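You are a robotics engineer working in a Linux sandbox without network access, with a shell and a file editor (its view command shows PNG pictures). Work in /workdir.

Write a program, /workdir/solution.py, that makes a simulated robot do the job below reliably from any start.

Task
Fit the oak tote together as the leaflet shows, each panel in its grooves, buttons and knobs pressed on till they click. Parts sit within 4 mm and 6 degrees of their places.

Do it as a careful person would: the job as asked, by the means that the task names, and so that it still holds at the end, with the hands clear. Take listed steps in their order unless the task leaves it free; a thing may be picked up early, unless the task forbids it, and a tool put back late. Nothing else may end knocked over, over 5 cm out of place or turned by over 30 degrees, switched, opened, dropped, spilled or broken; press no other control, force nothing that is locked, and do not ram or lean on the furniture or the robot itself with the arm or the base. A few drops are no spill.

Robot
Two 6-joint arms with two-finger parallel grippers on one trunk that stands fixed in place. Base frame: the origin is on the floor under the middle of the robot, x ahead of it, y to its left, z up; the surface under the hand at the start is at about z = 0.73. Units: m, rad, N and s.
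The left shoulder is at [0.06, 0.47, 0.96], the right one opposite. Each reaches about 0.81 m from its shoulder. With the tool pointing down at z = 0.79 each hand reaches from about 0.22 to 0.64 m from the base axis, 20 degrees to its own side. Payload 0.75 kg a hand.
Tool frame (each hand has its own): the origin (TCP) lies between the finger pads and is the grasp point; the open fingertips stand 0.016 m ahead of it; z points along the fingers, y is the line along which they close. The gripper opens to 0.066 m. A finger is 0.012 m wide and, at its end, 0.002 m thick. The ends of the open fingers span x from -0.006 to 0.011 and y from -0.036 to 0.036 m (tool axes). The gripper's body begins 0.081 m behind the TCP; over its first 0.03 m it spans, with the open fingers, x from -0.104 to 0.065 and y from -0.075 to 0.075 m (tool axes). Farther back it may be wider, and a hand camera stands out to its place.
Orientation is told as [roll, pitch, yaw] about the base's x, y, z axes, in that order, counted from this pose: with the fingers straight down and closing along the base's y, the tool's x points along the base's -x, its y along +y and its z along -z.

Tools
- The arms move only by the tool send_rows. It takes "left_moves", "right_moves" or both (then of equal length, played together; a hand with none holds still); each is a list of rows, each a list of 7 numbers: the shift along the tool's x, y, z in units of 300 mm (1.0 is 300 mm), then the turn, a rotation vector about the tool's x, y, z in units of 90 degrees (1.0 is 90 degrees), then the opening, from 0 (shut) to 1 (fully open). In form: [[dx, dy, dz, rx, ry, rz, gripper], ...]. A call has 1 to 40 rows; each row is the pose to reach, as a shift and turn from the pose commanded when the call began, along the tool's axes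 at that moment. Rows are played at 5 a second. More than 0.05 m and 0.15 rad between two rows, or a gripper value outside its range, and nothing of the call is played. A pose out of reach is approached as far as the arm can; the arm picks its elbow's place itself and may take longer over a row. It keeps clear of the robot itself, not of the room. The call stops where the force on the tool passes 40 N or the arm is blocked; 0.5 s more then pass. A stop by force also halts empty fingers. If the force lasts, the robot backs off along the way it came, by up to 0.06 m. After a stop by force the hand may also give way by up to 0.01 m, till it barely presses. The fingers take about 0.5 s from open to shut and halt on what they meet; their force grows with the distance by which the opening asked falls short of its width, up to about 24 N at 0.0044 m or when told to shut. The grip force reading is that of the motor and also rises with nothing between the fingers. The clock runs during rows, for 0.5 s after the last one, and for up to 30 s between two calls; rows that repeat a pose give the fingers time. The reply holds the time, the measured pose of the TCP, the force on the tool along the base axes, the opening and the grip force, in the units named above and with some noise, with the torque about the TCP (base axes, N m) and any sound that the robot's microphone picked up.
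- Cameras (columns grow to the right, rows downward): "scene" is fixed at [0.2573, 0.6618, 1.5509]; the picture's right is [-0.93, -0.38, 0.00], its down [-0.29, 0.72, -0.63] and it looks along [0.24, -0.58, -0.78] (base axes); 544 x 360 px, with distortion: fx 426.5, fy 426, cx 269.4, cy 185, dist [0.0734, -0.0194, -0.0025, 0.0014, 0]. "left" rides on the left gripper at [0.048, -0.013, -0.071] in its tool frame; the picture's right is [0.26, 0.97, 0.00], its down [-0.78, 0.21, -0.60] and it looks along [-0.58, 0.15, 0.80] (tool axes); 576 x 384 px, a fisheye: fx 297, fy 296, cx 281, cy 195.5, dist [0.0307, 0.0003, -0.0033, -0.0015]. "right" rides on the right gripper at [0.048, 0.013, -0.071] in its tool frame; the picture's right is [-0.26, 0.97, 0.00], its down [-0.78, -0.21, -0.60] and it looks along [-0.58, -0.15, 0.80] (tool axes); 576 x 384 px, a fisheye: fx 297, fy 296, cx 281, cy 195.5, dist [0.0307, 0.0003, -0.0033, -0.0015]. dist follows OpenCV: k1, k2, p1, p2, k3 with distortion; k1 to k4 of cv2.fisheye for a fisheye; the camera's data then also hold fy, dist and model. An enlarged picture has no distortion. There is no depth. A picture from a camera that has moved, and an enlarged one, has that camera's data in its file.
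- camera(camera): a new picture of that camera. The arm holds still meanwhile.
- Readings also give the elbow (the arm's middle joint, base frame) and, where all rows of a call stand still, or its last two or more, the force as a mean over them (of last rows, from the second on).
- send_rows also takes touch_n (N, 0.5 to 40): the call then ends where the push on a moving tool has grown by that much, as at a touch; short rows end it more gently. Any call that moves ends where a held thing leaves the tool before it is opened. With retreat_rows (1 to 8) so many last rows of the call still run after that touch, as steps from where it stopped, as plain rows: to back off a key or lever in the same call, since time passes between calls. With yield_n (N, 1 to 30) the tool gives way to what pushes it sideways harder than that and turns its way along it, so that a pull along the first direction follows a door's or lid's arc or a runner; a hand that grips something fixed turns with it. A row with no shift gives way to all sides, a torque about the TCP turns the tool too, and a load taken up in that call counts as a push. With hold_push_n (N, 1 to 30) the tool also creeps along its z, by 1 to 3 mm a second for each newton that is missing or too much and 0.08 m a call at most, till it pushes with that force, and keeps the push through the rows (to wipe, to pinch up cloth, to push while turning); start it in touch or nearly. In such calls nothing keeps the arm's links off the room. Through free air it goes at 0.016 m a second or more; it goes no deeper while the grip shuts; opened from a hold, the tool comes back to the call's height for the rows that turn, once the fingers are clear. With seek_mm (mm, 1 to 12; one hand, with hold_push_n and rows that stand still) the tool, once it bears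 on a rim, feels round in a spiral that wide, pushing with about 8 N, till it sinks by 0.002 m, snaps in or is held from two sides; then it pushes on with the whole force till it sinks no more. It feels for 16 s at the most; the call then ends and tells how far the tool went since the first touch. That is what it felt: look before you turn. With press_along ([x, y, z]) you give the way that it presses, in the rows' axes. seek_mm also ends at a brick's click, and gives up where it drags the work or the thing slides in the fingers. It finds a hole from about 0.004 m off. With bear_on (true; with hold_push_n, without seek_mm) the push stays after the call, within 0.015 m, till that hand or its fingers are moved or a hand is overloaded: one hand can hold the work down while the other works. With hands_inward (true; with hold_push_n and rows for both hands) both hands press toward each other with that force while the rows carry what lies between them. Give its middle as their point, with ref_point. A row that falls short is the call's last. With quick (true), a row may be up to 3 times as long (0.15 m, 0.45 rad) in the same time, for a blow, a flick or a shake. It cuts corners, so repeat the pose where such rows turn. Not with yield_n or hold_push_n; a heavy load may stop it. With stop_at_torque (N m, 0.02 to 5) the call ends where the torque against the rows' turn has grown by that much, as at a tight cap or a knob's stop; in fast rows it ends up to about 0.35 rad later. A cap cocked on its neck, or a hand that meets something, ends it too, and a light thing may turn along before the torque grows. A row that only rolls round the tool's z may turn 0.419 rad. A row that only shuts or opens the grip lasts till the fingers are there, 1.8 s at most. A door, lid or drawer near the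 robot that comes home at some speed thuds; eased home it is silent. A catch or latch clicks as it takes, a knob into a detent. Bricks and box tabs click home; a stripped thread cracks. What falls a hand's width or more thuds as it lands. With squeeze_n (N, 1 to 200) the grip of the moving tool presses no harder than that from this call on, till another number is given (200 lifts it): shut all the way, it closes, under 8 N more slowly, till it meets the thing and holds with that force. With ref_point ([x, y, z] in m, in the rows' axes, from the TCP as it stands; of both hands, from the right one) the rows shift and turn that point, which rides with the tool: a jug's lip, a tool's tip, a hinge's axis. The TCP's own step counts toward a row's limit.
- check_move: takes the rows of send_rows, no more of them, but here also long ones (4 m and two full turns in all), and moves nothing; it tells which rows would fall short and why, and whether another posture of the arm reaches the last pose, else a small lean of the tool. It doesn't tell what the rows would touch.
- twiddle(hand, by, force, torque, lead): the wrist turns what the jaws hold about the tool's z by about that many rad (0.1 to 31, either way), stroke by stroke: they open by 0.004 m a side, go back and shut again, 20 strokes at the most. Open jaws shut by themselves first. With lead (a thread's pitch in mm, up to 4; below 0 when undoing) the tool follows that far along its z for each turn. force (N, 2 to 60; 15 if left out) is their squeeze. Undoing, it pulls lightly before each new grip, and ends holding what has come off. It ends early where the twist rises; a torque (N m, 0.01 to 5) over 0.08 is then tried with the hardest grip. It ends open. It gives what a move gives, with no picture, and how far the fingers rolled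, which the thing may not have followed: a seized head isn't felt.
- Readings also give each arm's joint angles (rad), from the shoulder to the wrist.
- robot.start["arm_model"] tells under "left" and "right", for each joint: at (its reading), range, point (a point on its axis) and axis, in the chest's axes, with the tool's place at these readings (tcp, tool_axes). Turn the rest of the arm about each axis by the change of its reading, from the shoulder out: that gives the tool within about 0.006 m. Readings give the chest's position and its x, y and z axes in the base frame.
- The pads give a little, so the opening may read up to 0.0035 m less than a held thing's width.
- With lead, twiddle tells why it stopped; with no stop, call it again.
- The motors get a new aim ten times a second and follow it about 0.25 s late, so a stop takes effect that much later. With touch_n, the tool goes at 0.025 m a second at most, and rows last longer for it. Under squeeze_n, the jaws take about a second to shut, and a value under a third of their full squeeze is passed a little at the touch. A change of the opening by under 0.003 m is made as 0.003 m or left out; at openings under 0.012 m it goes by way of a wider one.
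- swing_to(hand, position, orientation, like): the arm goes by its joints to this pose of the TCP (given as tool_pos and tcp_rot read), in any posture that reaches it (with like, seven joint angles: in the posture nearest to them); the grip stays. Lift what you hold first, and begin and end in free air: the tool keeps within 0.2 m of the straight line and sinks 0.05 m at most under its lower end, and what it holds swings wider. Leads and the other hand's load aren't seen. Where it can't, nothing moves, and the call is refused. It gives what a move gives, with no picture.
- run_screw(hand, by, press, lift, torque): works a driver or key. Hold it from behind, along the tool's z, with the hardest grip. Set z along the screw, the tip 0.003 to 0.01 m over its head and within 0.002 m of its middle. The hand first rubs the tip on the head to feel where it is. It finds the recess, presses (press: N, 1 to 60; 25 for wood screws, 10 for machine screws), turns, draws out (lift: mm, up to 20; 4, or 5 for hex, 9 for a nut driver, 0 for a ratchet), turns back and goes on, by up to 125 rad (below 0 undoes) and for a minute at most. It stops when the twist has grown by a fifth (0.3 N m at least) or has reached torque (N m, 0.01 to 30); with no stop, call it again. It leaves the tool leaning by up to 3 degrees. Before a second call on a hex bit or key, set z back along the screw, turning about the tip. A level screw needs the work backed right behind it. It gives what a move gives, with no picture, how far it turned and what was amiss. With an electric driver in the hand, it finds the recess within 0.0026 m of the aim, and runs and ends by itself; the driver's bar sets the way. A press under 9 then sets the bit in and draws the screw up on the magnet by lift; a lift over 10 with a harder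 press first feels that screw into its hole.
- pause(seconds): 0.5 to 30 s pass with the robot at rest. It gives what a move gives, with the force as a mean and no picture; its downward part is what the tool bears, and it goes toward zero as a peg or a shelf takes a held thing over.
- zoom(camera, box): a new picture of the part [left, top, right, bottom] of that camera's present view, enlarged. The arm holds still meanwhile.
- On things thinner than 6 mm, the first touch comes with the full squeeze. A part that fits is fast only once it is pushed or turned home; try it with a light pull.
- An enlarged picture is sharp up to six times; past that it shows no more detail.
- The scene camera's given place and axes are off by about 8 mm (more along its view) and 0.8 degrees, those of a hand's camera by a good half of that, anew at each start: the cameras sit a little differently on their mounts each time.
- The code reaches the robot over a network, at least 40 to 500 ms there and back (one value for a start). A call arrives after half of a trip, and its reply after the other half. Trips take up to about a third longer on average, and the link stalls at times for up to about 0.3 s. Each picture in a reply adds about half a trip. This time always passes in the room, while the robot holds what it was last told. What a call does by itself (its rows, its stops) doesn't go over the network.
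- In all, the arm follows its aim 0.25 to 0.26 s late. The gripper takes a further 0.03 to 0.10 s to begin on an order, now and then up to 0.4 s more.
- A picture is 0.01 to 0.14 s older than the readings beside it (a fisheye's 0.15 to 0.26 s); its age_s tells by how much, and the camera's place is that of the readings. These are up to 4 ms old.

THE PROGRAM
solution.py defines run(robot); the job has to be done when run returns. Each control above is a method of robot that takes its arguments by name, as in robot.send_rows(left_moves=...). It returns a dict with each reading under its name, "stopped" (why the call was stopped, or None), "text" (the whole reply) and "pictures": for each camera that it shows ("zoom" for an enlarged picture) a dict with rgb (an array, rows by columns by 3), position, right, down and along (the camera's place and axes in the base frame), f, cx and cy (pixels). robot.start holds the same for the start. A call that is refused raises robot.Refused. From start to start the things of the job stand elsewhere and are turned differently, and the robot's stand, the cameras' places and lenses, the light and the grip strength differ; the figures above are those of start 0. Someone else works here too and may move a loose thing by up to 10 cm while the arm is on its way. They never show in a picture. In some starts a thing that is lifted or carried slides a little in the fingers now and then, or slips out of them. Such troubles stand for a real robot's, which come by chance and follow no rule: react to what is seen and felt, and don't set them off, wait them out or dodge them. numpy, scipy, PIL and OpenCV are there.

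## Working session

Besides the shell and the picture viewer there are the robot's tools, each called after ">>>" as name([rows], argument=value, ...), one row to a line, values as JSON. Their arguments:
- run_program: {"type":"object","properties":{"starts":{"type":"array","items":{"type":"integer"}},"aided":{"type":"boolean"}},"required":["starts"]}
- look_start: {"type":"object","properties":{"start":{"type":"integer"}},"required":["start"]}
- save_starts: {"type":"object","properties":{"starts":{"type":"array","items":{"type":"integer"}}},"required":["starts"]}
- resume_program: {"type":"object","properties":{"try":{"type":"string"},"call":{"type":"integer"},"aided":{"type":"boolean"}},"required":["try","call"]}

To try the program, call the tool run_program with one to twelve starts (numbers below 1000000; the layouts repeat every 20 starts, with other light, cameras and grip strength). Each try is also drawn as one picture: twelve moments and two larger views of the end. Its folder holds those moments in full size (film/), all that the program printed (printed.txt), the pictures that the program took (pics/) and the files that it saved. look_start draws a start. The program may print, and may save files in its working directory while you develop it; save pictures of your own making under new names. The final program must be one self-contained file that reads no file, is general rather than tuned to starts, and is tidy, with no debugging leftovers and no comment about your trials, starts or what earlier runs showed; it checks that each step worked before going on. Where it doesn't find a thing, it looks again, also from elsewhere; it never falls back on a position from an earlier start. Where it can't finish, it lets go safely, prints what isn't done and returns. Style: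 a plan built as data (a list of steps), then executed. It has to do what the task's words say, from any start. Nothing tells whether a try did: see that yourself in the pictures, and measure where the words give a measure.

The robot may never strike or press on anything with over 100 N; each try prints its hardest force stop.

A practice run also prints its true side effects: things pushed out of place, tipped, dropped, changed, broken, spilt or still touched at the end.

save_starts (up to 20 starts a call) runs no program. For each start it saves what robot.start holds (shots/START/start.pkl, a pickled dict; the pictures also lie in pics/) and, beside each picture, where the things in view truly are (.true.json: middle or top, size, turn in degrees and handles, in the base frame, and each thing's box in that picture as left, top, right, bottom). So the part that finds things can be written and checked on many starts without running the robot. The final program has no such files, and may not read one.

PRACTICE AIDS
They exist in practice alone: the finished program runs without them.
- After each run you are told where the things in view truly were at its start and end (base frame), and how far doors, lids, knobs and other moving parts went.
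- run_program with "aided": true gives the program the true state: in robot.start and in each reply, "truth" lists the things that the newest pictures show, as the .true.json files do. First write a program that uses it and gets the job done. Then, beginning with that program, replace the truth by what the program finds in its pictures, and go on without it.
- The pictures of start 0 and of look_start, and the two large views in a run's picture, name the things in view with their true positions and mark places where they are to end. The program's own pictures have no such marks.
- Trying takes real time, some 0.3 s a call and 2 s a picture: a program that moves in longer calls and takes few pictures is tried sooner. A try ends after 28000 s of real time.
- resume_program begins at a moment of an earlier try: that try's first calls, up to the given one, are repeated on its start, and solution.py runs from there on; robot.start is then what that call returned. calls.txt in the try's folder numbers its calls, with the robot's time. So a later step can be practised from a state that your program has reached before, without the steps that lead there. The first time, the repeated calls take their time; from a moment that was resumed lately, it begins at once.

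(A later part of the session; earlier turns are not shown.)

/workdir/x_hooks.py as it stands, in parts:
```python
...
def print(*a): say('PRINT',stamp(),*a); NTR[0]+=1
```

```bash
cd /workdir; cat src/h_plan.py
```

```text
# --------------------------------------------------------------------------------------
# Choosing grasps: which hand picks a part up, whether it is passed on, and which hand fits it
# --------------------------------------------------------------------------------------
PINCH = np.array([3, 0, 7]) * MM   # the middle of the pads' touch, in the tool's frame
TIP = np.array([6, 0, 16]) * MM     # where the shut fingers touch what they press on
STANDOFF = 45 * MM
PASSING, RESTING = 4.0, 6.0        # the costs of one handover and of setting a part down to take it anew
GRAZING = 30.0                     # the cost of a pick at which the roomy boxes round the hand cut into something
TILTS = (-45, -30, -15, 0, 15, 25, 35, 45, 55, 65, 78, 90, 102, 115, 128, 140)


def grasp(point, heading, tilt, roll=0):
    R = about(0, roll * DEG) @ about(2, heading * DEG) @ about(1, -tilt * DEG) @ TOOL_DOWN
    return pose(R, np.array(point) * MM - R @ PINCH)


def in_holder(thing):
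    return thing.kind in HOLDERS and thing.T[2, 2] > 0.99


def backed(T, distance):
    return T @ shift(z=-distance)


class Closing:
    """A way of shutting the fingers on a part: askew, so that it turns to the pads; higher up; with less play; or
    after lowering them on either side of it, where there is no room to come in along the fingers."""

    def __init__(self, roll=0, yaw=0, higher=0, slack=9.5, lowered=False):
        self.skew = twist(np.r_[0, 0, 0, roll * DEG, 0, yaw * DEG], PINCH)
        self.higher, self.slack, self.lowered = higher * MM, slack * MM, lowered
        self.askew = bool(roll or yaw)
        self.cost = abs(roll) / 5 + abs(yaw) / 8 + higher / 7 + (9.5 - slack) / 5 + 2.5 * lowered

    def tool(self, T):
        return moved(T, UP * self.higher) @ self.skew

    def before(self, T, distance):
        """The tool's pose at some distance on its way in to T."""
        return moved(T, UP * distance) if self.lowered else backed(T, distance)


PLAIN, RAISED = Closing(), Closing(higher=3.5)
CLOSINGS = sorted((Closing(roll, yaw, higher, slack, lowered)
                   for higher, roll, lowered in itertools.product((0, 3.5), (0, -12, 12), (False, True))
                   for yaw, slack in ((0, 9.5), (0, 5.5), (-18, 9.5), (18, 9.5))), key=lambda closing: closing.cost)


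class Handling:
    """The grasps of one kind of part, as tool poses in its frame, with what each costs when fitting the part.

    `lift` is the way up after a pick, `alike` holds the turns that leave the part as it is, `rests` the sides that
    may be uppermost when it is set down, each with a cost, `leans` the angles by which it may then still have to tip,
    and `drops` the heights above its place from which it may be left to slide home."""

    def __init__(self, kind, grasps, lift, alike, rests=(), leans=(0,), drops=(0,)):
        self.bulk, self.extent = SHAPES[kind].bulk, SHAPES[kind].extent
        self.lift, self.alike, self.rests, self.leans, self.drops = lift * MM, alike, rests, leans, np.array(drops) * MM
        G, costs = (np.array(x) for x in zip(*grasps))
        fits = BODY.bulk.at(G).gap(self.bulk) > 6 * MM
        self.G, self.costs, self.rows = G[fits], costs[fits], {}

    def width(self, G):
        return np.ptp(G[..., :3, 1] @ self.extent.T, axis=-1)

    def opening(self, G, closing=PLAIN):
        return self.width(G) + 2 * closing.slack

    def cost(self, G):
        """The cost of the listed grasp that is most like G."""
        return self.costs[np.argmin(np.linalg.norm(self.G[:, :3, 3] - G[:3, 3], axis=1) + 0.05 * turn_between(self.G, G))]

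    def risk(self, G):
        """A cost for holding the part near an end, where a little slip would lose it."""
        lo, hi = self.extent.min(0), self.extent.max(0)
        off_middle = G[..., :3, :3] @ PINCH + G[..., :3, 3] - (lo + hi) / 2
        return 2 * np.sum((off_middle / np.maximum((hi - lo) / 2, 0.015)) ** 2, -1)

    def restings(self, G):
        """The ways to set the part down from grasp G: their cost, its pose when let go and its pose at rest."""
        for up, cost in self.rests:
            if abs(up @ G[:3, 1]) < 0.125 + 0.25 * abs(up[2]) and up @ G[:3, 2] < -0.3:
                R = axes_from(up, G[:3, 1]).T
                for lean in self.leans:
                    yield cost + abs(lean) / 15, self.grounded(about(1, lean * DEG) @ R), self.grounded(R)

    def grounded(self, R):
        """The pose in which the part, so turned, touches the level plane at the origin with its middle above it."""
        points = self.extent @ R.T
        return pose(R, -np.r_[(points.min(0) + points.max(0))[:2] / 2, points[:, 2].min()])

    def passes_from(self, G):
        """The cost of handing the part over between grasp G and each listed grasp."""
        gaps, some = np.zeros(len(self.G)), np.flatnonzero(self.G[:, :3, 2] @ G[:3, 2] < 0.5)
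        others, open_hand = self.G[some], hand_boxes(self.opening(G))
        coming = hand_boxes(self.opening(others)).at(np.array([others, backed(others, 0.02)]))
        leaving = open_hand.at(G) + open_hand.at(backed(G, 0.02))
        gaps[some] = np.minimum(coming.gap(hand_boxes(self.width(G)).at(G), 0.012).min(0),
                                hand_boxes(self.width(others)).at(others).gap(leaving, 0.012))
        return np.where(gaps > 2.5 * MM, PASSING + 4 * (1 - gaps / 0.012) ** 2, NEVER)

    def passed(self, values):
        """For each listed grasp, the least cost by way of a handover to a hand whose grasps have these values."""
        best = np.full(len(values), NEVER)
        order = np.argsort(values)[:(values < NEVER).sum()]
        for k in np.r_[order[:25], order[25::1 + len(order) // 35]]:
            if k not in self.rows:
                self.rows[k] = self.passes_from(self.G[k])
            best = np.minimum(best, self.rows[k] + values[k])
        return best


def post_grasps(heights):
    return [(grasp((0, 0, h), a, t), h / 60 + (abs(t - 25) / 40) ** 2 + (t < 0))
            for a in (0, 90, 180, 270) for t in TILTS for h in heights]


def panel_grasps():
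    """Grasps all over the panel, and some at its upper corners for the farthest reach."""
    ways = list(itertools.product((-40, -28, -14, 0, 14, 28, 40), (-15, 0, 16, 25), (0, 180),
                                  (-45, -30, -15, 0, 8, 15, 25, 35, 45, 55, 65, 75, 82, 90, 115, 140)))
    ways += [(x, z, 90 + 90 * np.sign(x), t) for x in (-46, -40, 40, 46) for z in (22, 29) for t in (60, 67, 71, 75, 79)]
    return [(grasp((x, 0, z), a, t), abs(x) / 60 + min(abs(t - 15) / 40, 1.3) ** 2 + (t < 0)) for x, z, a, t in ways]


def bar_grasps():
    return [(grasp((x, 0, 0), a, t, roll), abs(x) / 40 + (abs(t - 15) / 40) ** 2 + (t < 0) + roll % 180 / 45)
            for a in (0, 180) for t in TILTS[:-4] for x in (-58, -25, 0, 25, 58) for roll in (0, 90, 180, 270)]


def cap_grasps(height, middle):
    """Grasps from above to fit it by, and others by which to turn it over."""
    return ([(grasp((0, 0, height), a, t), (abs(t - 15) / 35) ** 2)
             for a in range(0, 360, 15) for t in (-20, 0, 10, 20, 30, 40, 50)]
            + [(grasp((0, 0, middle), a, t), NEVER)
               for a in range(0, 360, 15) for t in (-150, -120, -90, -60, 65, 78, 90, 102, 115, 130, 138, 146, 160, 180)])


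FLANKS = [(side, 0) for side in (EX, -EX, EY, -EY)]
CAP_RESTS = [(EZ, 0)] + [(T[:3, 0], 4) for T in turns(24)]
HANDLING = {
    "tall post": Handling("tall post", post_grasps((30, 65, 95, 122)), 30, turns(2), FLANKS),
    "corner post": Handling("corner post", post_grasps((14, 35, 55)), 30, turns(1), FLANKS + [(EZ, 1)]),
    "panel": Handling("panel", panel_grasps(), 45, turns(2), [(EZ, 40), (-EZ, 40), (EX, 60), (-EX, 60)],
                      drops=(0, 12, 24, 34, 44, 52, 59)),
    "bar": Handling("bar", bar_grasps(), 25, np.concatenate([turns(2), turns(2) @ pose(about(0, math.pi))]),
                    [(side, 0) for side in (EY, -EY, EZ, -EZ)]),
    "button": Handling("button", cap_grasps(12.5, 8), 25, turns(24), CAP_RESTS, (0, -22, 22)),
    "knob": Handling("knob", cap_grasps(15, 11), 25, turns(24), CAP_RESTS, (0, -22, 22)),
}
MEETING_TURNS = pose(Rotation.random(900, random_state=0).as_matrix())
MEETING_POINTS = [(x, y, z) for x in (0.3, 0.38) for y in (-0.1, 0, 0.1) for z in (0.92, 0.99, 1.06)]


class Planner:
    def __init__(self, room):
        self.room = room

    def access(self, arm, tools, widths, obstacles, rise, closing=PLAIN, margin=1.5 * MM, spare=-0.08):
        """Cost of working with the tool at each of these poses: coming in open, and going up by `rise` shut."""
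        costs, q = np.full(len(tools), NEVER), arm.posture(tools)
        askant = closing.lowered & (np.abs(tools[:, 2, 1]) > 0.2)
        some = np.flatnonzero((arm.chain.room(q) > spare) & (tools[:, 2, 2] < 0.3) & ~askant)
        tools = tools[some]
        q = arm.posture(np.array([closing.before(tools, STANDOFF * share) for share in (0, 0.5, 1)]
                                 + [moved(tools, UP * rise * share) for share in (0.33, 0.67, 1)]))
        room = arm.chain.room(q).min(0)
        ok = (room > spare) & (np.ptp(q, axis=0).max(-1) < 0.9 + 3 * rise)
        if ok.any():
            shut = np.broadcast_to(widths, costs.shape)[some[ok]]
            gap = arm.boxes(q[:, ok], shut + np.repeat([[2 * closing.slack], [0]], 3, 0), False).gap(obstacles, 0.012).min(0)
            cramped = (1 - gap / 0.012) ** 2 + 2 * np.maximum(1 - gap / (4 * MM), 0) + GRAZING * (gap < -MM)
            stretched = 2 * np.maximum(1 - room[ok] / 0.3, 0) ** 2 + 30 * np.maximum(0.05 - room[ok], 0)
            costs[some[ok]] = np.where(gap > margin, cramped + stretched, NEVER)
        return costs

    def picks(self, arm, thing, obstacles, enough=1.2):
        """For each listed grasp, the cost of picking the part up and the best closing; `enough` ends the search."""
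        how = HANDLING[thing.kind]
        costs, widths, tools, rise = [], how.width(how.G), thing.T @ how.G, self.room.way_up(thing, how.lift)
        for closing in itertools.takewhile(lambda closing: not (closing.askew and in_holder(thing)), CLOSINGS):
            if costs and np.min(costs) < closing.cost + enough:
                break
            cocking = 6 * (closing.askew and thing.kind in TINTS)
            costs.append(closing.cost + cocking + self.access(arm, closing.tool(tools), widths, obstacles,
                                                              rise, closing, -4 * MM))
        return np.min(costs, 0), [CLOSINGS[k] for k in np.argmin(costs, 0)]

    def easiest_pick(self, thing, obstacles):
        nearer = min(self.room.arms, key=lambda arm: norm(thing.middle() - arm.chain.shoulder))
        cost = self.picks(nearer, thing, obstacles, 2)[0].min()
        return cost if cost < 3 else min(cost, self.picks(nearer.partner, thing, obstacles, 2)[0].min())

    def fits(self, arm, thing, G, goal, rise):
        """The cost of fitting the part at the goal, by height of letting go, way in which it is alike, and grasp."""
        how, obstacles = HANDLING[thing.kind], self.room.obstacles(without=[thing])
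        tools, widths = ((goal @ how.alike)[:, None] @ G).reshape(-1, 4, 4), np.tile(how.width(G), len(how.alike))
        _, distinct, same = np.unique(tools.reshape(-1, 16).round(5), axis=0, return_index=True, return_inverse=True)
        costs = [self.access(arm, moved(tools[distinct], UP * drop), widths[distinct], obstacles, rise - drop)[same.ravel()]
                 + (drop > 0) + drop / 0.02 for drop in how.drops]
        return np.reshape(costs, (len(costs), len(how.alike), len(G)))

    def direct(self, thing, goal, rise):
        """For each arm and listed grasp, the cost of fitting the part."""
        how, costs = HANDLING[thing.kind], {}
        some = np.flatnonzero(how.costs < NEVER)
        for arm in self.room.arms:
            costs[arm] = how.costs + how.risk(how.G)
            costs[arm][some] += self.fits(arm, thing, how.G[some], goal, rise).min((0, 1))
        return costs

    def values(self, kind, direct, handovers):
        """For each arm and listed grasp, the least cost of fitting the part with up to so many handovers."""
        how, values = HANDLING[kind], direct
        for _ in range(handovers):
            values = {arm: np.minimum(direct[arm], how.risk(how.G) + how.passed(values[arm.partner])) for arm in direct}
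        return values

    def resting_place(self, giver, thing, G, values, obstacles, beat=NEVER):
        """The best way, if one costs less than `beat`, to set the part down from grasp G where a hand can take it by a
        grasp of good value: the cost, the part's pose when let go and its pose at rest."""
        how, room, best = HANDLING[thing.kind], self.room, (beat, None, None)
        restings, least = list(how.restings(G)), RESTING + min(costs.min() for costs in values.values())
        if not restings or least >= beat:
            return best
        spots, options = room.free_spots(thing, obstacles), []
        for extra, released, resting in restings:
            for top, place, crowded in spots:
                T = shift(*place) @ turns(16)
                costs = extra + crowded + self.access(giver, T @ released @ G, how.width(G), obstacles, how.lift)
                costs[~room.bears(top, thing, T @ resting)] = NEVER
                options += [(costs[k], T[k] @ released, T[k] @ resting)
                            for k in np.argsort(costs)[:1 + 2 * (resting[2, 2] < 0.9 or len(how.alike) < 9)]]
        for cost, released, resting in sorted(options, key=first)[:30]:
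            for arm in room.arms if cost + least < best[0] else ():
                good = values[arm] < best[0]
                tools, widths = RAISED.tool(resting @ how.G[good]), how.width(how.G[good])
                taking = self.access(arm, tools, widths, obstacles, how.lift) + values[arm][good]
                best = min(best, (RESTING + cost + taking.min(initial=NEVER), released, resting), key=first)
        return best

    def meeting(self, giver, thing, given, taken):
        """The part's pose in the air at which the other hand can take it over, or None."""
        taker, how = giver.partner, HANDLING[thing.kind]
        middle = (given[:3, 3] + taken[:3, 3]) / 2
        T = np.concatenate([pose(MEETING_TURNS, p - MEETING_TURNS[:, :3, :3] @ middle) for p in MEETING_POINTS])
        cost, postures = 5 * T[:, 2, 3], []
        for arm, G in ((giver, given), (taker, taken)):
            q = arm.posture(np.array([T @ G, backed(T @ G, STANDOFF)]))
            room = arm.chain.room(q).min(0)
            cost += np.where((room > 0.12) & (np.abs(q[1] - q[0]).max(1) < 0.6), 0, NEVER)
            cost += 0.15 * (q[0, :, 3] ** 2 + q[0, :, 5] ** 2) + 3 * np.maximum(0.5 - room, 0)
            postures.append(q)
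        order = np.argsort(cost)[:min(150, (cost < NEVER).sum())]
        if not len(order):
            return None
        obstacles = self.room.obstacles(without=[thing])
        boxes = [arm.boxes(q[:, order], how.opening(given), False) for arm, q in zip((giver, taker), postures)]
        gap = np.minimum(boxes[0].gap(obstacles).min(0), boxes[1].gap(obstacles).min(0))
        free = order[np.minimum(gap, how.bulk.at(T[order]).gap(obstacles)) > 0.028]
        return T[free[0]] if len(free) else None
```

```bash
cd /workdir; python3 - <<'E'
from PIL import Image, ImageDraw
ns=[644,650,652,655,657,661,663,665,667,677,682,726]
W=Image.new('RGB',(1600,1200))
for i,n in enumerate(ns):
    c=Image.open(f'runs/046_start160/pics/{n}_zoom.png').convert('RGB'); c.thumbnail((400,400))
    W.paste(c,((i%4)*400,(i//4)*400)); ImageDraw.Draw(W).text(((i%4)*400+4,(i//4)*400+4),str(n),fill='red')
W.save('tmp/s160.png')
E
sed -n 620,660p runs/046_start160/calls.txt | tr '\n' ';'
```

```text
620 1288.8 s send_rows;621 1296.3 s send_rows;622 1296.4 s zoom;623 1298.8 s send_rows;624 1300.7 s send_rows;625 1302.6 s send_rows;626 1305.4 s send_rows;627 1305.6 s zoom;628 1314.2 s send_rows;629 1314.3 s zoom;630 1316.0 s send_rows;631 1322.7 s send_rows;632 1322.8 s zoom;633 1325.2 s send_rows;634 1327.0 s send_rows;635 1328.9 s send_rows;636 1330.5 s send_rows;637 1331.6 s send_rows;638 1334.0 s send_rows;639 1334.1 s zoom;640 1340.9 s send_rows;641 1347.0 s send_rows;642 1348.4 s send_rows;643 1353.7 s send_rows;644 1353.8 s zoom;645 1354.1 s zoom;646 1358.1 s send_rows;647 1358.2 s zoom;648 1358.4 s zoom;649 1360.7 s send_rows;650 1361.7 s send_rows;651 1362.8 s send_rows;652 1363.8 s send_rows;653 1364.9 s send_rows;654 1365.9 s send_rows;655 1366.9 s send_rows;656 1368.0 s send_rows;657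 1369.0 s send_rows;658 1370.7 s send_rows;659 1371.7 s send_rows;660 1371.8 s zoom;
```

View /workdir/tmp/s160.png

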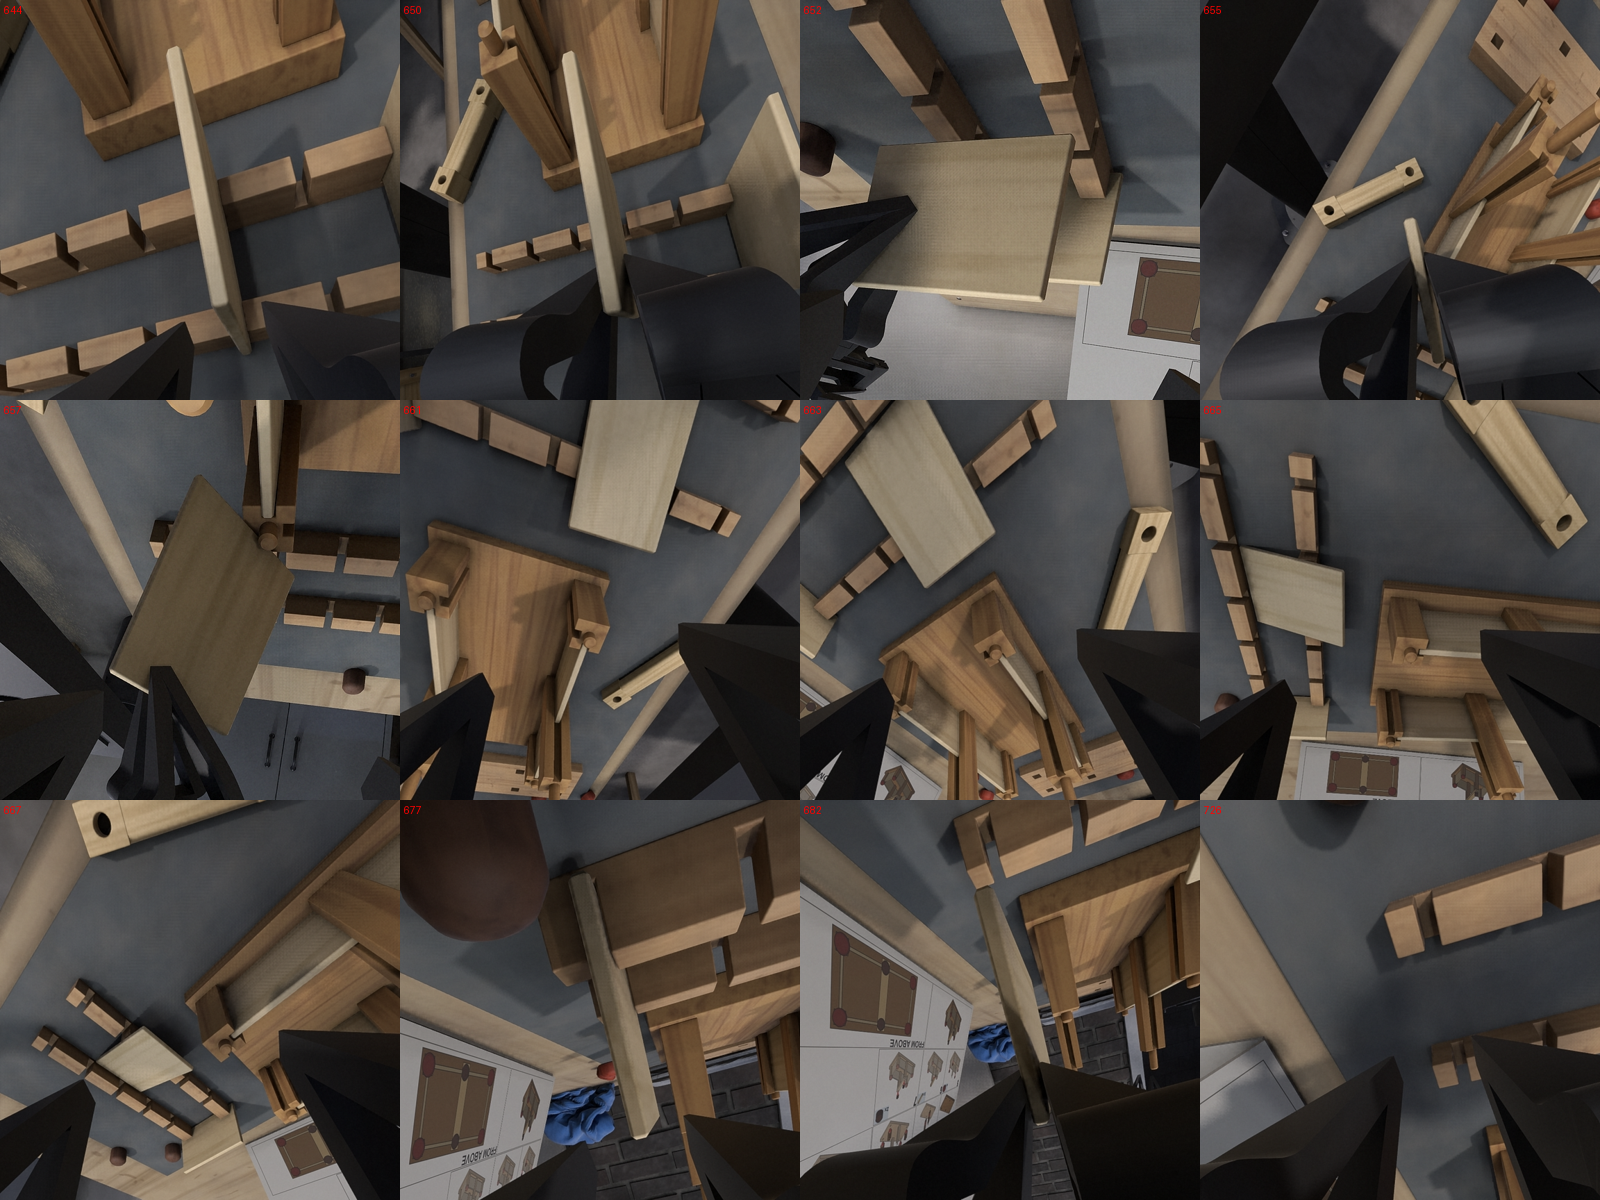

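```bash
cd /workdir; python3 - <<'E'
import glob,json
calls=[l.split() for l in open('runs/046_start160/calls.txt') if l.split() and l.split()[0].isdigit()]
z=[c for c in calls if c[-1] in('zoom','camera')]
ps=sorted(int(p.split('/')[-1].split('_')[0]) for p in glob.glob('runs/046_start160/pics/*_zoom.png'))
print(len(z),len(ps))
m=dict(zip(ps,z))
for n in [639,644,650,652,655,657,661,663]:
    j=json.load(open(f'runs/046_start160/pics/{n}_zoom.json'))
    print(n,m[n],{k:j[k] for k in j if k in('camera','position','age_s','along')})
a=int(m[644][0]);b=int(m[661][0])
print([ ' '.join(c) for c in calls if a<=int(c[0])<=b])
E
head -3 runs/046_start160/calls.txt
```

```text
576 576
639 ['586', '1177.8', 's', 'zoom'] {'position': [0.2298, 0.009, 0.9615], 'along': [0.9898, -0.1315, -0.0535], 'age_s': 0.249}
644 ['591', '1202.5', 's', 'zoom'] {'position': [0.4852, -0.3127, 0.8946], 'along': [-0.1977, 0.1413, -0.9701], 'age_s': 0.232}
650 ['596', '1211.1', 's', 'zoom'] {'position': [0.4847, -0.2793, 0.9053], 'along': [-0.1998, 0.1311, -0.971], 'age_s': 0.228}
652 ['598', '1217.3', 's', 'zoom'] {'position': [0.2999, -0.1047, 0.9094], 'along': [0.9191, -0.3899, -0.0573], 'age_s': 0.238}
655 ['601', '1231.7', 's', 'zoom'] {'position': [0.3754, -0.1103, 1.0109], 'along': [0.2052, -0.0428, -0.9778], 'age_s': 0.237}
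657 ['603', '1239.9', 's', 'zoom'] {'position': [0.4643, 0.0691, 1.0093], 'along': [-0.1522, -0.9685, -0.197], 'age_s': 0.241}
661 ['607', '1257.7', 's', 'zoom'] {'position': [0.4704, -0.2215, 1.0266], 'along': [-0.1828, 0.7049, -0.6854], 'age_s': 0.255}
663 ['609', '1261.8', 's', 'zoom'] {'position': [0.3611, -0.2278, 1.0277], 'along': [0.4394, 0.6096, -0.6597], 'age_s': 0.236}
['591 1202.5 s zoom', '592 1204.8 s send_rows', '593 1206.7 s send_rows', '594 1208.5 s send_rows', '595 1211.0 s send_rows', '596 1211.1 s zoom', '597 1217.2 s send_rows', '598 1217.3 s zoom', '599 1226.8 s send_rows', '600 1231.5 s send_rows', '601 1231.7 s zoom', '602 1239.8 s send_rows', '603 1239.9 s zoom', '604 1244.4 s send_rows', '605 1249.9 s send_rows', '606 1257.5 s send_rows', '607 1257.7 s zoom']
1 4.8 s send_rows
2 8.5 s send_rows
3 8.6 s zoom
```

```bash
cd /workdir; cat src/e_arm.py src/f_room.py
```

```text
# --------------------------------------------------------------------------------------
# One arm: its calibration, its motions and its camera
# --------------------------------------------------------------------------------------
class Trouble(Exception):
    """A step did not go as planned."""


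SAG = np.array([[0, -9, 5, 0, 0, 0], [0, 55, 0, 0, 50, 0]]) * 1e-3      # rad a joint gives: fixed, per metre of lever
STICK = np.array([[3, 6, 5.5, 4, 3.5, 4], [0, 11, 0, 0, 0, 0]]) * 1e-3   # rad it trails its command, likewise
GIVE = np.array([0, 2.4, 3.0, 10, 10, 0]) * 1e-3                         # rad it gives for each N m
HOVER = 2.2 * MM


class Arm:
    """Postures q are joint readings; poses are where the tool truly is, as far as the calibration knows."""

    def __init__(self, robot, name):
        self.robot, self.name, self.side = robot, name, 1 if name == "left" else -1
        self.chain = Chain(robot.start["arm_model"][name], np.array(robot.start["chest position"]))
        self.errors = np.zeros(12)
        self.lens = Picture(robot.start["pictures"][name])
        self.opening = FULL_GAP
        self.partner, self.held, self.hold, self.snaps = None, None, None, 0
        self.note(robot.start)
        self.rest()
        self.mount = inv(self.tool()) @ self.lens.T

    def note(self, reply):
        turn = Rotation.from_euler("xyz", reply[self.name + "_tcp_rot"]).as_matrix() @ TOOL_DOWN
        self.q = self.chain.solve(pose(turn, reply[self.name + "_tool_pos"]))
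        self.gap = reply[self.name + "_finger_gap"]

    def rest(self):
        """Takes the present posture as the wanted one, after a call that ended on its own terms."""
        self.want, self.drive, self.trim = self.q, np.zeros(6), np.zeros(6)
        self.aim = self.command(self.q)

    def command(self, q):
        """The pose to ask for so that the joints, with their sag and friction, come to rest at q."""
        lever = -self.chain.jacobian(q)[2]
        stick = STICK[0] + STICK[1] * np.abs(lever)
        return self.chain.tool(q + self.trim - SAG[0] - SAG[1] * lever + stick * self.drive)

    def footing(self):
        return twist(self.errors[:6], self.chain.shoulder)

    def tool(self, q=None):
        return self.footing() @ self.chain.tool((self.q if q is None else q) + self.errors[6:])

    def posture(self, T):
        return self.chain.solve(inv(self.footing()) @ T) - self.errors[6:]

    def room(self, T):
        return self.chain.room(self.posture(T))

    def boxes(self, q, gap=None, load=True):
        fore, tool, _ = self.chain.frames(q + self.errors[6:])
        hand = hand_boxes(max(self.gap, self.opening) if gap is None else gap)
        if load and self.held:
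            hand += self.held.shape.bulk.at(self.hold)
        return hand.at(self.footing() @ tool) + FOREARM.bulk.at(self.footing() @ fore)

    def solids(self, q):
        """The hand and forearm, as things that hide others."""
        fore, tool, _ = self.chain.frames(q + self.errors[6:])
        fore, tool = self.footing() @ fore, self.footing() @ tool
        return [(BODY, tool), (FOREARM, fore)] + [(FINGERS[k], tool @ shift(y=(k - 0.5) * self.gap)) for k in (0, 1)]

    def send(self, aims):
        """Plays commanded poses, one a row, and tells why the call was stopped, if it was."""
        aims = [blend(A, B, share) for A, B in zip([self.aim, *aims], aims)
                for share in shares(max(norm((B - A)[:3, 3]) / 0.048, turn_between(A, B) / 0.145))]
        if len(aims) > 40:
            return self.send(aims[:len(aims) // 2]) or self.send(aims[len(aims) // 2:])
        steps = inv(self.aim) @ np.array(aims)
        rows = np.column_stack([steps[:, :3, 3] / 0.3, rotvec(steps) / (math.pi / 2),
                                np.full(len(steps), self.opening / FULL_GAP)])
        try:
            reply = self.robot.send_rows(**{self.name + "_moves": rows.tolist()})
        except self.robot.Refused as refusal:
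            self.want, self.drive = self.q, np.zeros(6)
            raise Trouble(f"a move of the {self.name} hand was refused: {refusal}")
        self.aim = aims[-1]
        self.note(reply)
        self.partner.note(reply)
        if self.held:
            self.held.T = self.tool() @ self.hold
        self.snaps += any("snap" in line or "click" in line for line in reply["text"].split("\n") if "heard" in line)
        stopped = reply["stopped"] or ("out of reach" if "out of reach" in reply["text"] else None)
        if stopped:
            self.rest()
        return stopped

    def follow(self, path, pace, learn=0.5):
        """Runs through the postures with a soft start and a softer end; `pace` is the longest row at each."""
        pace, path = np.broadcast_to(pace, len(path)), np.vstack([self.want, path])
        T = self.chain.tool(path)
        lengths = np.maximum(np.linalg.norm(np.diff(T[:, :3, 3], axis=0), axis=1), 0.33 * turn_between(T[1:], T[:-1]))
        run = np.r_[0, np.cumsum(np.maximum(lengths, 0.25 * np.abs(np.diff(path, axis=0)).max(1)) + 1e-9)]
        done, aims = 0.0, []
        while done < run[-1]:
            done = min(run[-1], done + min(np.interp(done, run[1:], pace), 6 * MM + done,
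                                           0.45 * (run[-1] - done) + 0.6 * MM))
            q = np.array([np.interp(done, run, path[:, j]) for j in range(6)])
            self.drive = np.clip(self.drive + (q - self.want) / 2e-3, -1, 1)
            self.want = q
            aims.append(self.command(q))
        stopped = self.send(aims + aims[-1:])
        self.trim += learn * (self.want - self.q)
        return stopped

    def straight(self, *poses):
        """Postures along straight lines from the wanted pose through the given ones."""
        out, last = [], self.tool(self.want)
        for T in poses:
            out += [blend(last, T, share)
                    for share in shares(max(norm((T - last)[:3, 3]) / 0.008, turn_between(T, last) / 0.04))]
            last = T
        return self.posture(np.array(out))

    def slide(self, *poses, pace=0.012, learn=0.5):
        path = self.straight(*poses)
        if self.chain.room(path).min() < -0.16 or np.abs(np.diff(np.vstack([self.want, path]), axis=0)).max() > 0.6:
            raise Trouble(f"the {self.name} hand cannot go straight there")
        return self.follow(path, pace, learn)

    def steps_to(self, T, point):
        """Joint steps that bring a point of the tool to its place at T, without and with the turn, and the rates."""
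        tool = self.tool()
        here = apply(tool, point)
        J = lever_to(tool[:3, 3], here) @ self.chain.jacobian(self.q + self.errors[6:])
        miss = np.r_[apply(T, point) - here, rotvec(T @ inv(tool))]
        return np.r_[np.linalg.solve(J[:3, :3], miss[:3]), 0, 0, 0], np.linalg.solve(J, miss), J

    def edge_in(self, T, point, tolerance, turn):
        """Works the joints against their friction till the shoulder alone would lower a point of the tool to its
        place at T. `tolerance` is a matrix that scales a level miss to the miss allowed."""
        push, ramp = np.zeros(6), np.zeros(6)
        for attempt in range(16):
            step, full, J = self.steps_to(T, point)
            rates = J[:2, [0, 2]] - np.outer(J[:2, 1], J[2, [0, 2]]) / J[2, 1]
            misses = tolerance @ rates * step[[0, 2]] / (1 + (attempt / 12) ** 2)
            height = -step[1] * J[2, 1] - step[2] * J[2, 2]
            turned = turn_between(T, self.tool()) > turn * (1 + attempt / 5)
            if height < -1.5 * MM or not turned and norm(misses.sum(1)) < 1 and 0.6 * MM < height < 4 * MM:
                return
            step = full if turned else step
            step[1] += HOVER / J[2, 1]
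            size = np.linalg.norm(misses, axis=0)
            on = np.r_[size[0] > 0.5, not 0.9 * MM < height < 3.6 * MM, size[1] > 0.5, np.abs(step[3:]) > 0.4 * turn]
            ramp = np.where(np.sign(step) * on == push, np.minimum(ramp + 0.25, 1.5), 0)
            push = np.sign(step) * on
            self.drive, self.want = push * (0.7 + ramp), self.q + step * on
            if self.send([self.command(self.want)] * 2):
                return

    def plunge(self, T, point, depth):
        """Lowers a point of the tool by the shoulder alone, gently; tells how far below its place at T it got."""
        start, rate = self.q, self.steps_to(T, point)[2][2, 1]
        sunk = lambda: apply(T, point)[2] - apply(self.tool(), point)[2]
        way, self.drive = depth - sunk(), np.eye(6)[1]
        for extra in (0, 3 * MM, 6 * MM):
            stages = (1, 1) if extra else (0.25, 0.5, 0.75, 1, 1)
            if self.send([self.command(start - self.drive * s * (way + extra) / rate) for s in stages]):
                break
            if sunk() > depth - MM:
                break
        self.want = self.q
        return sunk()

    def bear_down(self, T, point, most, done):
        """Pushes a point of the tool down along the upright line through its place at T, harder step by step, till
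        `done` accepts its height above that place or the force reaches `most`; then eases off."""
        height = lambda: apply(self.tool(), point)[2] - apply(T, point)[2]
        lever = -self.steps_to(T, point)[2][2]
        self.drive = np.sign(lever) * (np.abs(lever) > 0.04)
        for force in np.arange(2, most + 1, 2.0):
            q = self.posture(moved(T, UP * height())) + GIVE * lever * force
            if self.send([self.command(q)] * 2) or done(height()):
                break
        self.ease_off()

    def ease_off(self):
        """Stops pushing, and stays where it has got to."""
        self.want, self.drive = self.q, np.zeros(6)
        self.send([blend(self.aim, self.command(self.q), share) for share in (0.5, 1, 1)])

    def grip(self, opening, rows=4):
        self.opening = float(np.clip(opening, 0, FULL_GAP))
        return self.send([self.aim] * rows)

    def picture(self, points=None, margin=0.01):
        """A whole picture, or an enlarged one that takes in the points with a margin about them."""
        if points is None:
            data = self.robot.camera(camera=self.name)["pictures"][self.name]
        else:
            P = apply(inv(self.tool() @ self.mount), np.reshape(points, (-1, 3)))
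            depth = np.maximum(P[:, 2:], 0.5 * np.linalg.norm(P, axis=1, keepdims=True))
            lo, hi = ((P[:, :2] - margin) / depth).min(0), ((P[:, :2] + margin) / depth).max(0)
            (u, v), half = (lo + hi) / 2, min((hi - lo).max() / 2, 1.1)
            ends = self.lens.pixels([[u - half, v, 1], [u + half, v, 1]])
            left = int(np.clip(ends[0, 0], 0, self.lens.w - 100))
            right = int(np.clip(ends[1, 0], left + 100, self.lens.w))
            row = int(np.clip(ends[:, 1].mean(), 12, self.lens.h - 12))
            data = self.robot.zoom(camera=self.name, box=[left, row - 10, right, row + 10])["pictures"]["zoom"]
        pic = Picture(data)
        pic.arm, pic.gap, pic.q = self, self.gap, self.q
        self.correct(pic)
        pic.screens += [(shape, inv(pic.T) @ T) for shape, T in in_view(pic, self.partner.solids(self.partner.q))]
        if self.held:
            self.held.T = self.tool() @ self.hold
        return pic

    def correct(self, pic):
        pic.T = self.tool(pic.q) @ self.mount
        pic.screens = [(FINGERS[k], inv(self.mount) @ shift(y=(k - 0.5) * pic.gap)) for k in (0, 1)]

    def find_mount(self, pics):
        """Finds where the camera sits on the hand from the fingers' edges in its pictures."""
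        for pic in pics:
            pic.T, pic.screens = self.mount, []
        shifts = np.array(list(itertools.product((-5, 0, 5), (-5, 0, 5), range(-15, 16, 5)))) * MM @ self.mount[:3, :3].T
        found = fit_from(pose(None, shifts), pics, [(finger_edges(pics[0].gap), np.eye(4))], [],
                         self.mount[:3, 3], spread(2.5, 0.5), 100)
        self.mount = inv(found.motion) @ self.mount
        for pic in pics:
            self.correct(pic)


class Calibration:
    """Finds both arms' errors from sightings of level landmarks on the mat, and the landmarks' places with them."""

    def __init__(self, arms):
        self.arms, self.landmarks, self.sightings = arms, [], []

    def add(self, pic, landmark, found, seen):
        if landmark not in self.landmarks:
            self.landmarks.append(landmark)
        tcp = pic.arm.tool(pic.q)[:3, 3]
        cov = carried(np.linalg.inv(found.info + np.linalg.inv(spread(50, 10))), found.pivot, tcp) + spread(0.25, 0.06)
        self.sightings.append((pic.arm, pic.q, landmark, inv(pic.T) @ seen, np.linalg.inv(cov)))

    def solve(self):
        """The unknowns are each arm's footing and joint offsets, the mat's height and each landmark's place on it."""
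        deviations = np.r_[[6 * MM] * 3, 0.4 * DEG, 0.4 * DEG, 0.2 * DEG, [0.7 * DEG] * 3, 2 * DEG, 2.5 * DEG, 4 * DEG]
        free = np.ones(1 + 3 * len(self.landmarks))
        prior = np.r_[deviations, deviations, free] ** -2.0
        for _ in range(6):
            H, g = np.diag(prior), -prior * np.r_[self.arms[0].errors, self.arms[1].errors, 0 * free]
            for arm, q, landmark, seen, info in self.sightings:
                tool, k, n = arm.tool(q), 12 * self.arms.index(arm), 25 + 3 * self.landmarks.index(landmark)
                r = untwist(tool @ arm.mount @ seen @ inv(landmark.T), tool[:3, 3])
                J = np.zeros((6, len(prior)))
                J[:, k:k + 6] = lever_to(arm.chain.shoulder, tool[:3, 3])
                J[:, k + 6:k + 12] = arm.chain.jacobian(q + arm.errors[6:])
                J[:, [n, n + 1, 24, n + 2]] = -lever_to(landmark.T[:3, 3], tool[:3, 3])[:, [0, 1, 2, 5]]
                W = J.T @ info / math.sqrt(1 + r @ info @ r / 30)
                H += W @ J
                g -= W @ r
            step = np.linalg.solve(H, g)
            for k, arm in enumerate(self.arms):
                arm.errors = arm.errors + step[12 * k:12 * k + 12]
            for landmark, (x, y, yaw) in zip(self.landmarks, step[25:].reshape(-1, 3)):
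                landmark.T = upright(landmark.T[:3, 3] + (x, y, step[24]), yaw_of(landmark.T) + yaw)


# --------------------------------------------------------------------------------------
# The room: what stands where, and ways through it
# --------------------------------------------------------------------------------------
TABLE = 0.73
UP = EZ
NEVER = 1e3
PITCHED = 13 * DEG   # the angle between the fingers and a line of sight that passes well ahead of them
STRIDE = np.array([0.6, 0.6, 0.45, 0.2, 0.25, 0.12])   # metres that the hand sweeps for a radian of each joint
TRUNK = Boxes.between([[(-0.3, -0.5, -0.175), (0.118, 0.5, -0.115)], [(-0.1, -0.08, -0.13), (0.08, 0.08, 0.04)]])
UNSURVEYED = Boxes.between([[(0.2, -1, 0), (1.2, 1, TABLE + 0.21)], [(0.66, -1, 0), (1.2, 1, 1.1)]])


class NoWay(Trouble):
    """No free way to a pose was found, and the hand has not moved."""


def looking(arm, target, distance, heading, tilt, roll=0.0):
    """Tool poses from which the camera sees the target between the fingers; `tilt` is counted from straight down."""
    sight = about(2, heading) @ about(1, -tilt) @ TOOL_DOWN @ about(2, roll)
    R = sight @ about(1, PITCHED)
    return pose(R, target - sight[:, :, 2] * distance[:, None] - R @ arm.mount[:3, 3])


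class Room:
    def __init__(self, robot):
        self.arms = left, right = [Arm(robot, "left"), Arm(robot, "right")]
        left.partner, right.partner = right, left
        self.things, self.mat, self.table = [], None, TABLE
        self.trunk = sum((TRUNK.at(shift(*arm.chain.shoulder)) for arm in self.arms), Boxes())
        self.furniture, self.fringe = UNSURVEYED, Boxes()

    def idle(self):
        return [arm for arm in self.arms if not arm.held]

    def holder(self):
        return next((arm for arm in self.arms if arm.held), None)

    def all(self, kind):
        return [thing for thing in self.things if thing.kind == kind]

    def standing(self, without=()):
        return [thing for thing in self.things if thing not in without and all(thing is not a.held for a in self.arms)]

    def support(self, point):
        """The height of the board, mat or table under a point."""
        for board in self.all("base") + self.all("stand") + [self.mat]:
            if (np.abs(apply(inv(board.T), point)[:2]) < board.shape.extent.max(0)[:2]).all():
                return board.T[2, 3]
        return self.table

    def bodies(self, without=()):
        return sum((thing.shape.bulk.at(thing.T) for thing in self.standing(without)), self.furniture)

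    def obstacles(self, arm=None, without=()):
        """All that `arm` must keep clear of; with no arm, all but the arms."""
        boxes = self.bodies(without) + self.trunk + self.fringe
        if arm:
            other = arm.partner
            boxes += other.boxes(other.q, load=other.held not in without)
        return boxes

    def solids(self, without=()):
        """The things that may hide something from a camera."""
        return [thing.solid() for thing in self.things if thing not in without]

    def way_up(self, thing, least):
        """How far a part has to be lifted to come free of all that stands about it."""
        rises = np.arange(least, 0.17, 0.01)
        gaps = thing.shape.bulk.at(moved(thing.T, np.outer(rises, UP))).gap(self.bodies([thing]))
        return rises[np.argmax(gaps > 2 * MM)]

    def free_spots(self, thing, obstacles):
        """Roomy places, well apart and near to both hands: what bears each, the point, and a cost for the crowding."""
        tops, found = [self.mat] + self.all("stand") * (thing.kind in TINTS), []
        for top in tops:
            hx, hy = top.shape.extent.max(0)[:2] - 0.022
            points = apply(top.T, list(itertools.product(np.arange(-hx, hx, 0.01), np.arange(-hy, hy, 0.01), [0])))
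            above = obstacles.bounds()[0][:, 2] + obstacles.bounds()[1][:, 2] > top.T[2, 3] + 3 * MM
            uprights = Boxes.between([(0, 0, 0), (0, 0, 0.1)]).at(pose(None, points))
            clear = uprights.gap(Boxes(obstacles.T[above], obstacles.half[above]), 0.08)
            far = np.max([np.linalg.norm((points - arm.chain.shoulder)[:, :2], axis=1) for arm in self.arms], 0)
            found += [(max(d, 0.57) - 2.5 * c, top, p, 2 - c / 0.04) for p, c, d in zip(points, clear, far) if c > 0.028]
        spots = []
        for _, top, point, crowded in sorted(found, key=first):
            if len(spots) < 12 and all(norm(point - spot[1]) > 0.04 for spot in spots):
                spots.append((top, point, crowded))
        return spots

    def bears(self, top, thing, T):
        """For each pose, whether the thing would lie wholly on that top and clear of all else."""
        boxes = thing.shape.bulk.at(inv(top.T) @ T)
        centres, halves = boxes.bounds()
        others = sum((one.shape.bulk.at(inv(top.T) @ one.T) for one in self.standing([thing, top])), Boxes())
        within = ((np.abs(centres) + halves)[..., :2] < top.shape.extent.max(0)[:2]).all((-1, -2))
        return within & (boxes.gap(others) > 0.012)

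    def ways_out(self, arm, q):
        """Postures with the hand higher up, drawn back along its fingers, or drawn in toward its shoulder."""
        T = arm.tool(q)
        inward = unit((arm.chain.shoulder - T[:3, 3]) * (1, 1, 0))
        shifts = [UP * up - T[:3, 2] * back + inward * drawn for up in (0, 0.02, 0.05, 0.1, 0.17)
                  for back, drawn in ((0, 0), (0.025, 0), (0.06, 0), (0.12, 0), (0, 0.04), (0, 0.1))]
        options = arm.posture(moved(T, np.array(shifts[1:])))
        return options[(arm.chain.room(options) > -0.06) & (np.abs(options - q).max(1) < 1.5)]

    def route(self, arm, goal, margin, samples):
        """Postures that lead to the goal with the margin kept, or as much of it as the ends allow; or None."""
        ends, obstacles, rng = np.array([arm.want, goal]), self.obstacles(arm), np.random.default_rng(samples)
        room_at_ends = arm.boxes(ends).gap(obstacles)

        def free(q):
            allowed = (room_at_ends + 0.15 * cdist(q * STRIDE, ends * STRIDE)).min(1)
            return arm.boxes(q).gap(obstacles, margin) > np.minimum(margin, allowed) - 1.5 * MM

        def line(a, b):
            return np.linspace(a, b, 2 + int(norm((b - a) * STRIDE) / 0.008))

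        nodes = np.vstack([self.ways_out(arm, q) for q in ends] + [ends])
        a, b = rng.choice(nodes, (2, samples))
        mixed = a + (b - a) * rng.random((samples, 6))
        mixed += rng.normal(size=(samples, 6)) * rng.random((samples, 1)) * 0.12 / STRIDE
        nodes = np.vstack([nodes[:-2], mixed[arm.chain.room(mixed) > 0]])
        nodes = np.vstack([ends, nodes[free(nodes)]])
        costs, tried = cdist(nodes * STRIDE, nodes * STRIDE) ** 1.3, set()
        for _ in range(60 + samples):
            before = dijkstra(costs, indices=1, return_predecessors=True)[1]
            way = [0]
            while way[-1] > 1 or len(way) == 1:
                way.append(before[way[-1]])
            if way[-1] != 1:
                return None
            for i, j in zip(way, way[1:]):
                if (i, j) not in tried and not free(line(nodes[i], nodes[j])).all():
                    costs[i, j] = costs[j, i] = 0
                    break
                tried.add((i, j))
            else:
                corners = nodes[way]
                path = [corners[:1]]
                while len(corners) > 1:
                    k = next(k for k in range(len(corners) - 1, 0, -1) if k == 1 or free(line(corners[0], corners[k])).all())
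                    path.append(line(corners[0], corners[k])[1:])
                    corners = corners[k:]
                return np.vstack(path)
        return None

    def go(self, arm, T):
        """Takes the hand to a pose by a free way, the slower the nearer it passes to anything."""
        if arm.room(T) < -0.14:
            raise Trouble(f"out of the {arm.name} hand's reach")
        tries = [(34, 20)] * bool(arm.held) + [(20, 40), (14, 200), (8, 400)]   # a held part may slide down
        paths = (self.route(arm, arm.posture(T), margin * MM, samples) for margin, samples in tries)
        path = next((path for path in paths if path is not None), None)
        if path is None:
            raise NoWay(f"no free way for the {arm.name} hand")
        gaps = ndimage.minimum_filter1d(arm.boxes(path).gap(self.obstacles(arm), 0.035), 7)
        stopped = arm.follow(path, np.maximum(gaps, 0.012))
        if stopped:
            raise Trouble(f"the {arm.name} hand was stopped: {stopped}")

    def set_opening(self, arm, opening):
        """Opens or narrows empty fingers, after drawing them clear of whatever they stand beside."""
        if arm.held or abs(opening - arm.opening) < MM:
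            return
        q, obstacles = np.vstack([arm.want, self.ways_out(arm, arm.want)]), self.obstacles(arm)
        gaps = np.min([arm.boxes(q, gap).gap(obstacles, 0.015) for gap in np.linspace(arm.gap, opening, 5)], 0)
        best = np.argmax(gaps - 0.01 * np.linalg.norm((q - q[0]) * STRIDE, axis=1))
        if best:
            self.go(arm, arm.tool(q[best]))
        arm.grip(opening, 2)

    def park(self, arm):
        T = pose(about(2, -0.3 * arm.side) @ TOOL_DOWN, (0.3, 0.47 * arm.side, 1.05))
        if norm(arm.tool()[:3, 3] - T[:3, 3]) > 0.03:
            self.go(arm, T)

    def make_way(self, arm, poses):
        """Sends the other arm home if it stands near where this one is going."""
        other = arm.partner
        if arm.boxes(arm.posture(np.array(poses))).gap(other.boxes(other.q), 0.06).min() < 0.05:
            self.park(other)

    def watch(self, arm, points, poses, along):
        """Puts this arm's camera where it sees the points roughly along a line, clear of the working hand, which will
        pass through `poses`. Tells whether there is such a place."""
        worker, target = arm.partner, np.mean(points, 0)
        grid = np.array(list(itertools.product((0.17, 0.22, 0.28, 0.35, 0.43), np.arange(-12, 12) * 15 * DEG,
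                                               np.arange(25, 80, 10) * DEG)))
        T = np.concatenate([arm.tool(arm.want)[None], looking(arm, target, *grid.T)])
        q, cameras = arm.posture(T), T @ arm.mount
        rays, sight = target - cameras[:, :3, 3], T[:, :3, :3] @ about(1, -PITCHED)[:, 2]
        length, rays = np.linalg.norm(rays, axis=1), unit(rays)
        cost = 3 - 3 * (unit(rays[:, :2]) @ along[:2]) ** 2 + (length / 0.25) ** 2 + 4 * (rays[:, 2] + 0.55) ** 2
        cost += 0.1 * np.sum((q - arm.want) ** 2, 1) + 0.7 * (np.arange(len(T)) > 0)
        cost[(arm.chain.room(q) < 0.08) | (np.sum(rays * sight, 1) < 0.97)] = NEVER
        order = np.argsort(cost)[:min(150, (cost < NEVER).sum())]
        passing = worker.boxes(worker.posture(np.array(poses)), FULL_GAP)
        obstacles = self.obstacles(arm) + Boxes(passing.T.reshape(-1, 4, 4), np.tile(passing.half, (len(poses), 1)))
        solids, barred = self.solids() + worker.solids(worker.q), []
        free = order[arm.boxes(q[order], FULL_GAP).gap(obstacles) > 0.028] if len(order) else ()
        for k in sorted(free, key=lambda k: cost[k] + 6 * hidden(cameras[k, :3, 3], np.array(points), solids).mean()):
            if len(barred) < 3 and all(norm(q[k] - q[j]) > 0.5 for j in barred):
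                try:
                    if k:
                        self.set_opening(arm, FULL_GAP)
                        self.go(arm, T[k])
                    return True
                except NoWay:
                    barred.append(k)
        return False

    def viewpoint(self, arm, target, distance, heading, tilt, roll=0.0):
        """The free tool pose nearest to the wish from which the camera looks at the target."""
        grid = np.array(list(itertools.product((0, 0.03, 0.06, 0.1, 0.15, 0.2), np.arange(-6, 7) * 15 * DEG,
                                               np.arange(-3, 6) * 10 * DEG)))
        T = looking(arm, target, *(grid + (distance, heading, tilt)).T, roll)
        q = arm.posture(T)
        cost = np.sum((grid / (0.06, 30 * DEG, 15 * DEG)) ** 2, 1)
        order = [k for k in np.argsort(cost) if arm.chain.room(q[k]) > 0.1]
        obstacles = self.obstacles(arm)
        for part in np.array_split(order, 1 + len(order) // 30):
            free = part[arm.boxes(q[part], None if arm.held else FULL_GAP).gap(obstacles) > 0.025] if len(part) else []
            if len(free):
                return T[free[0]]
        return None
```

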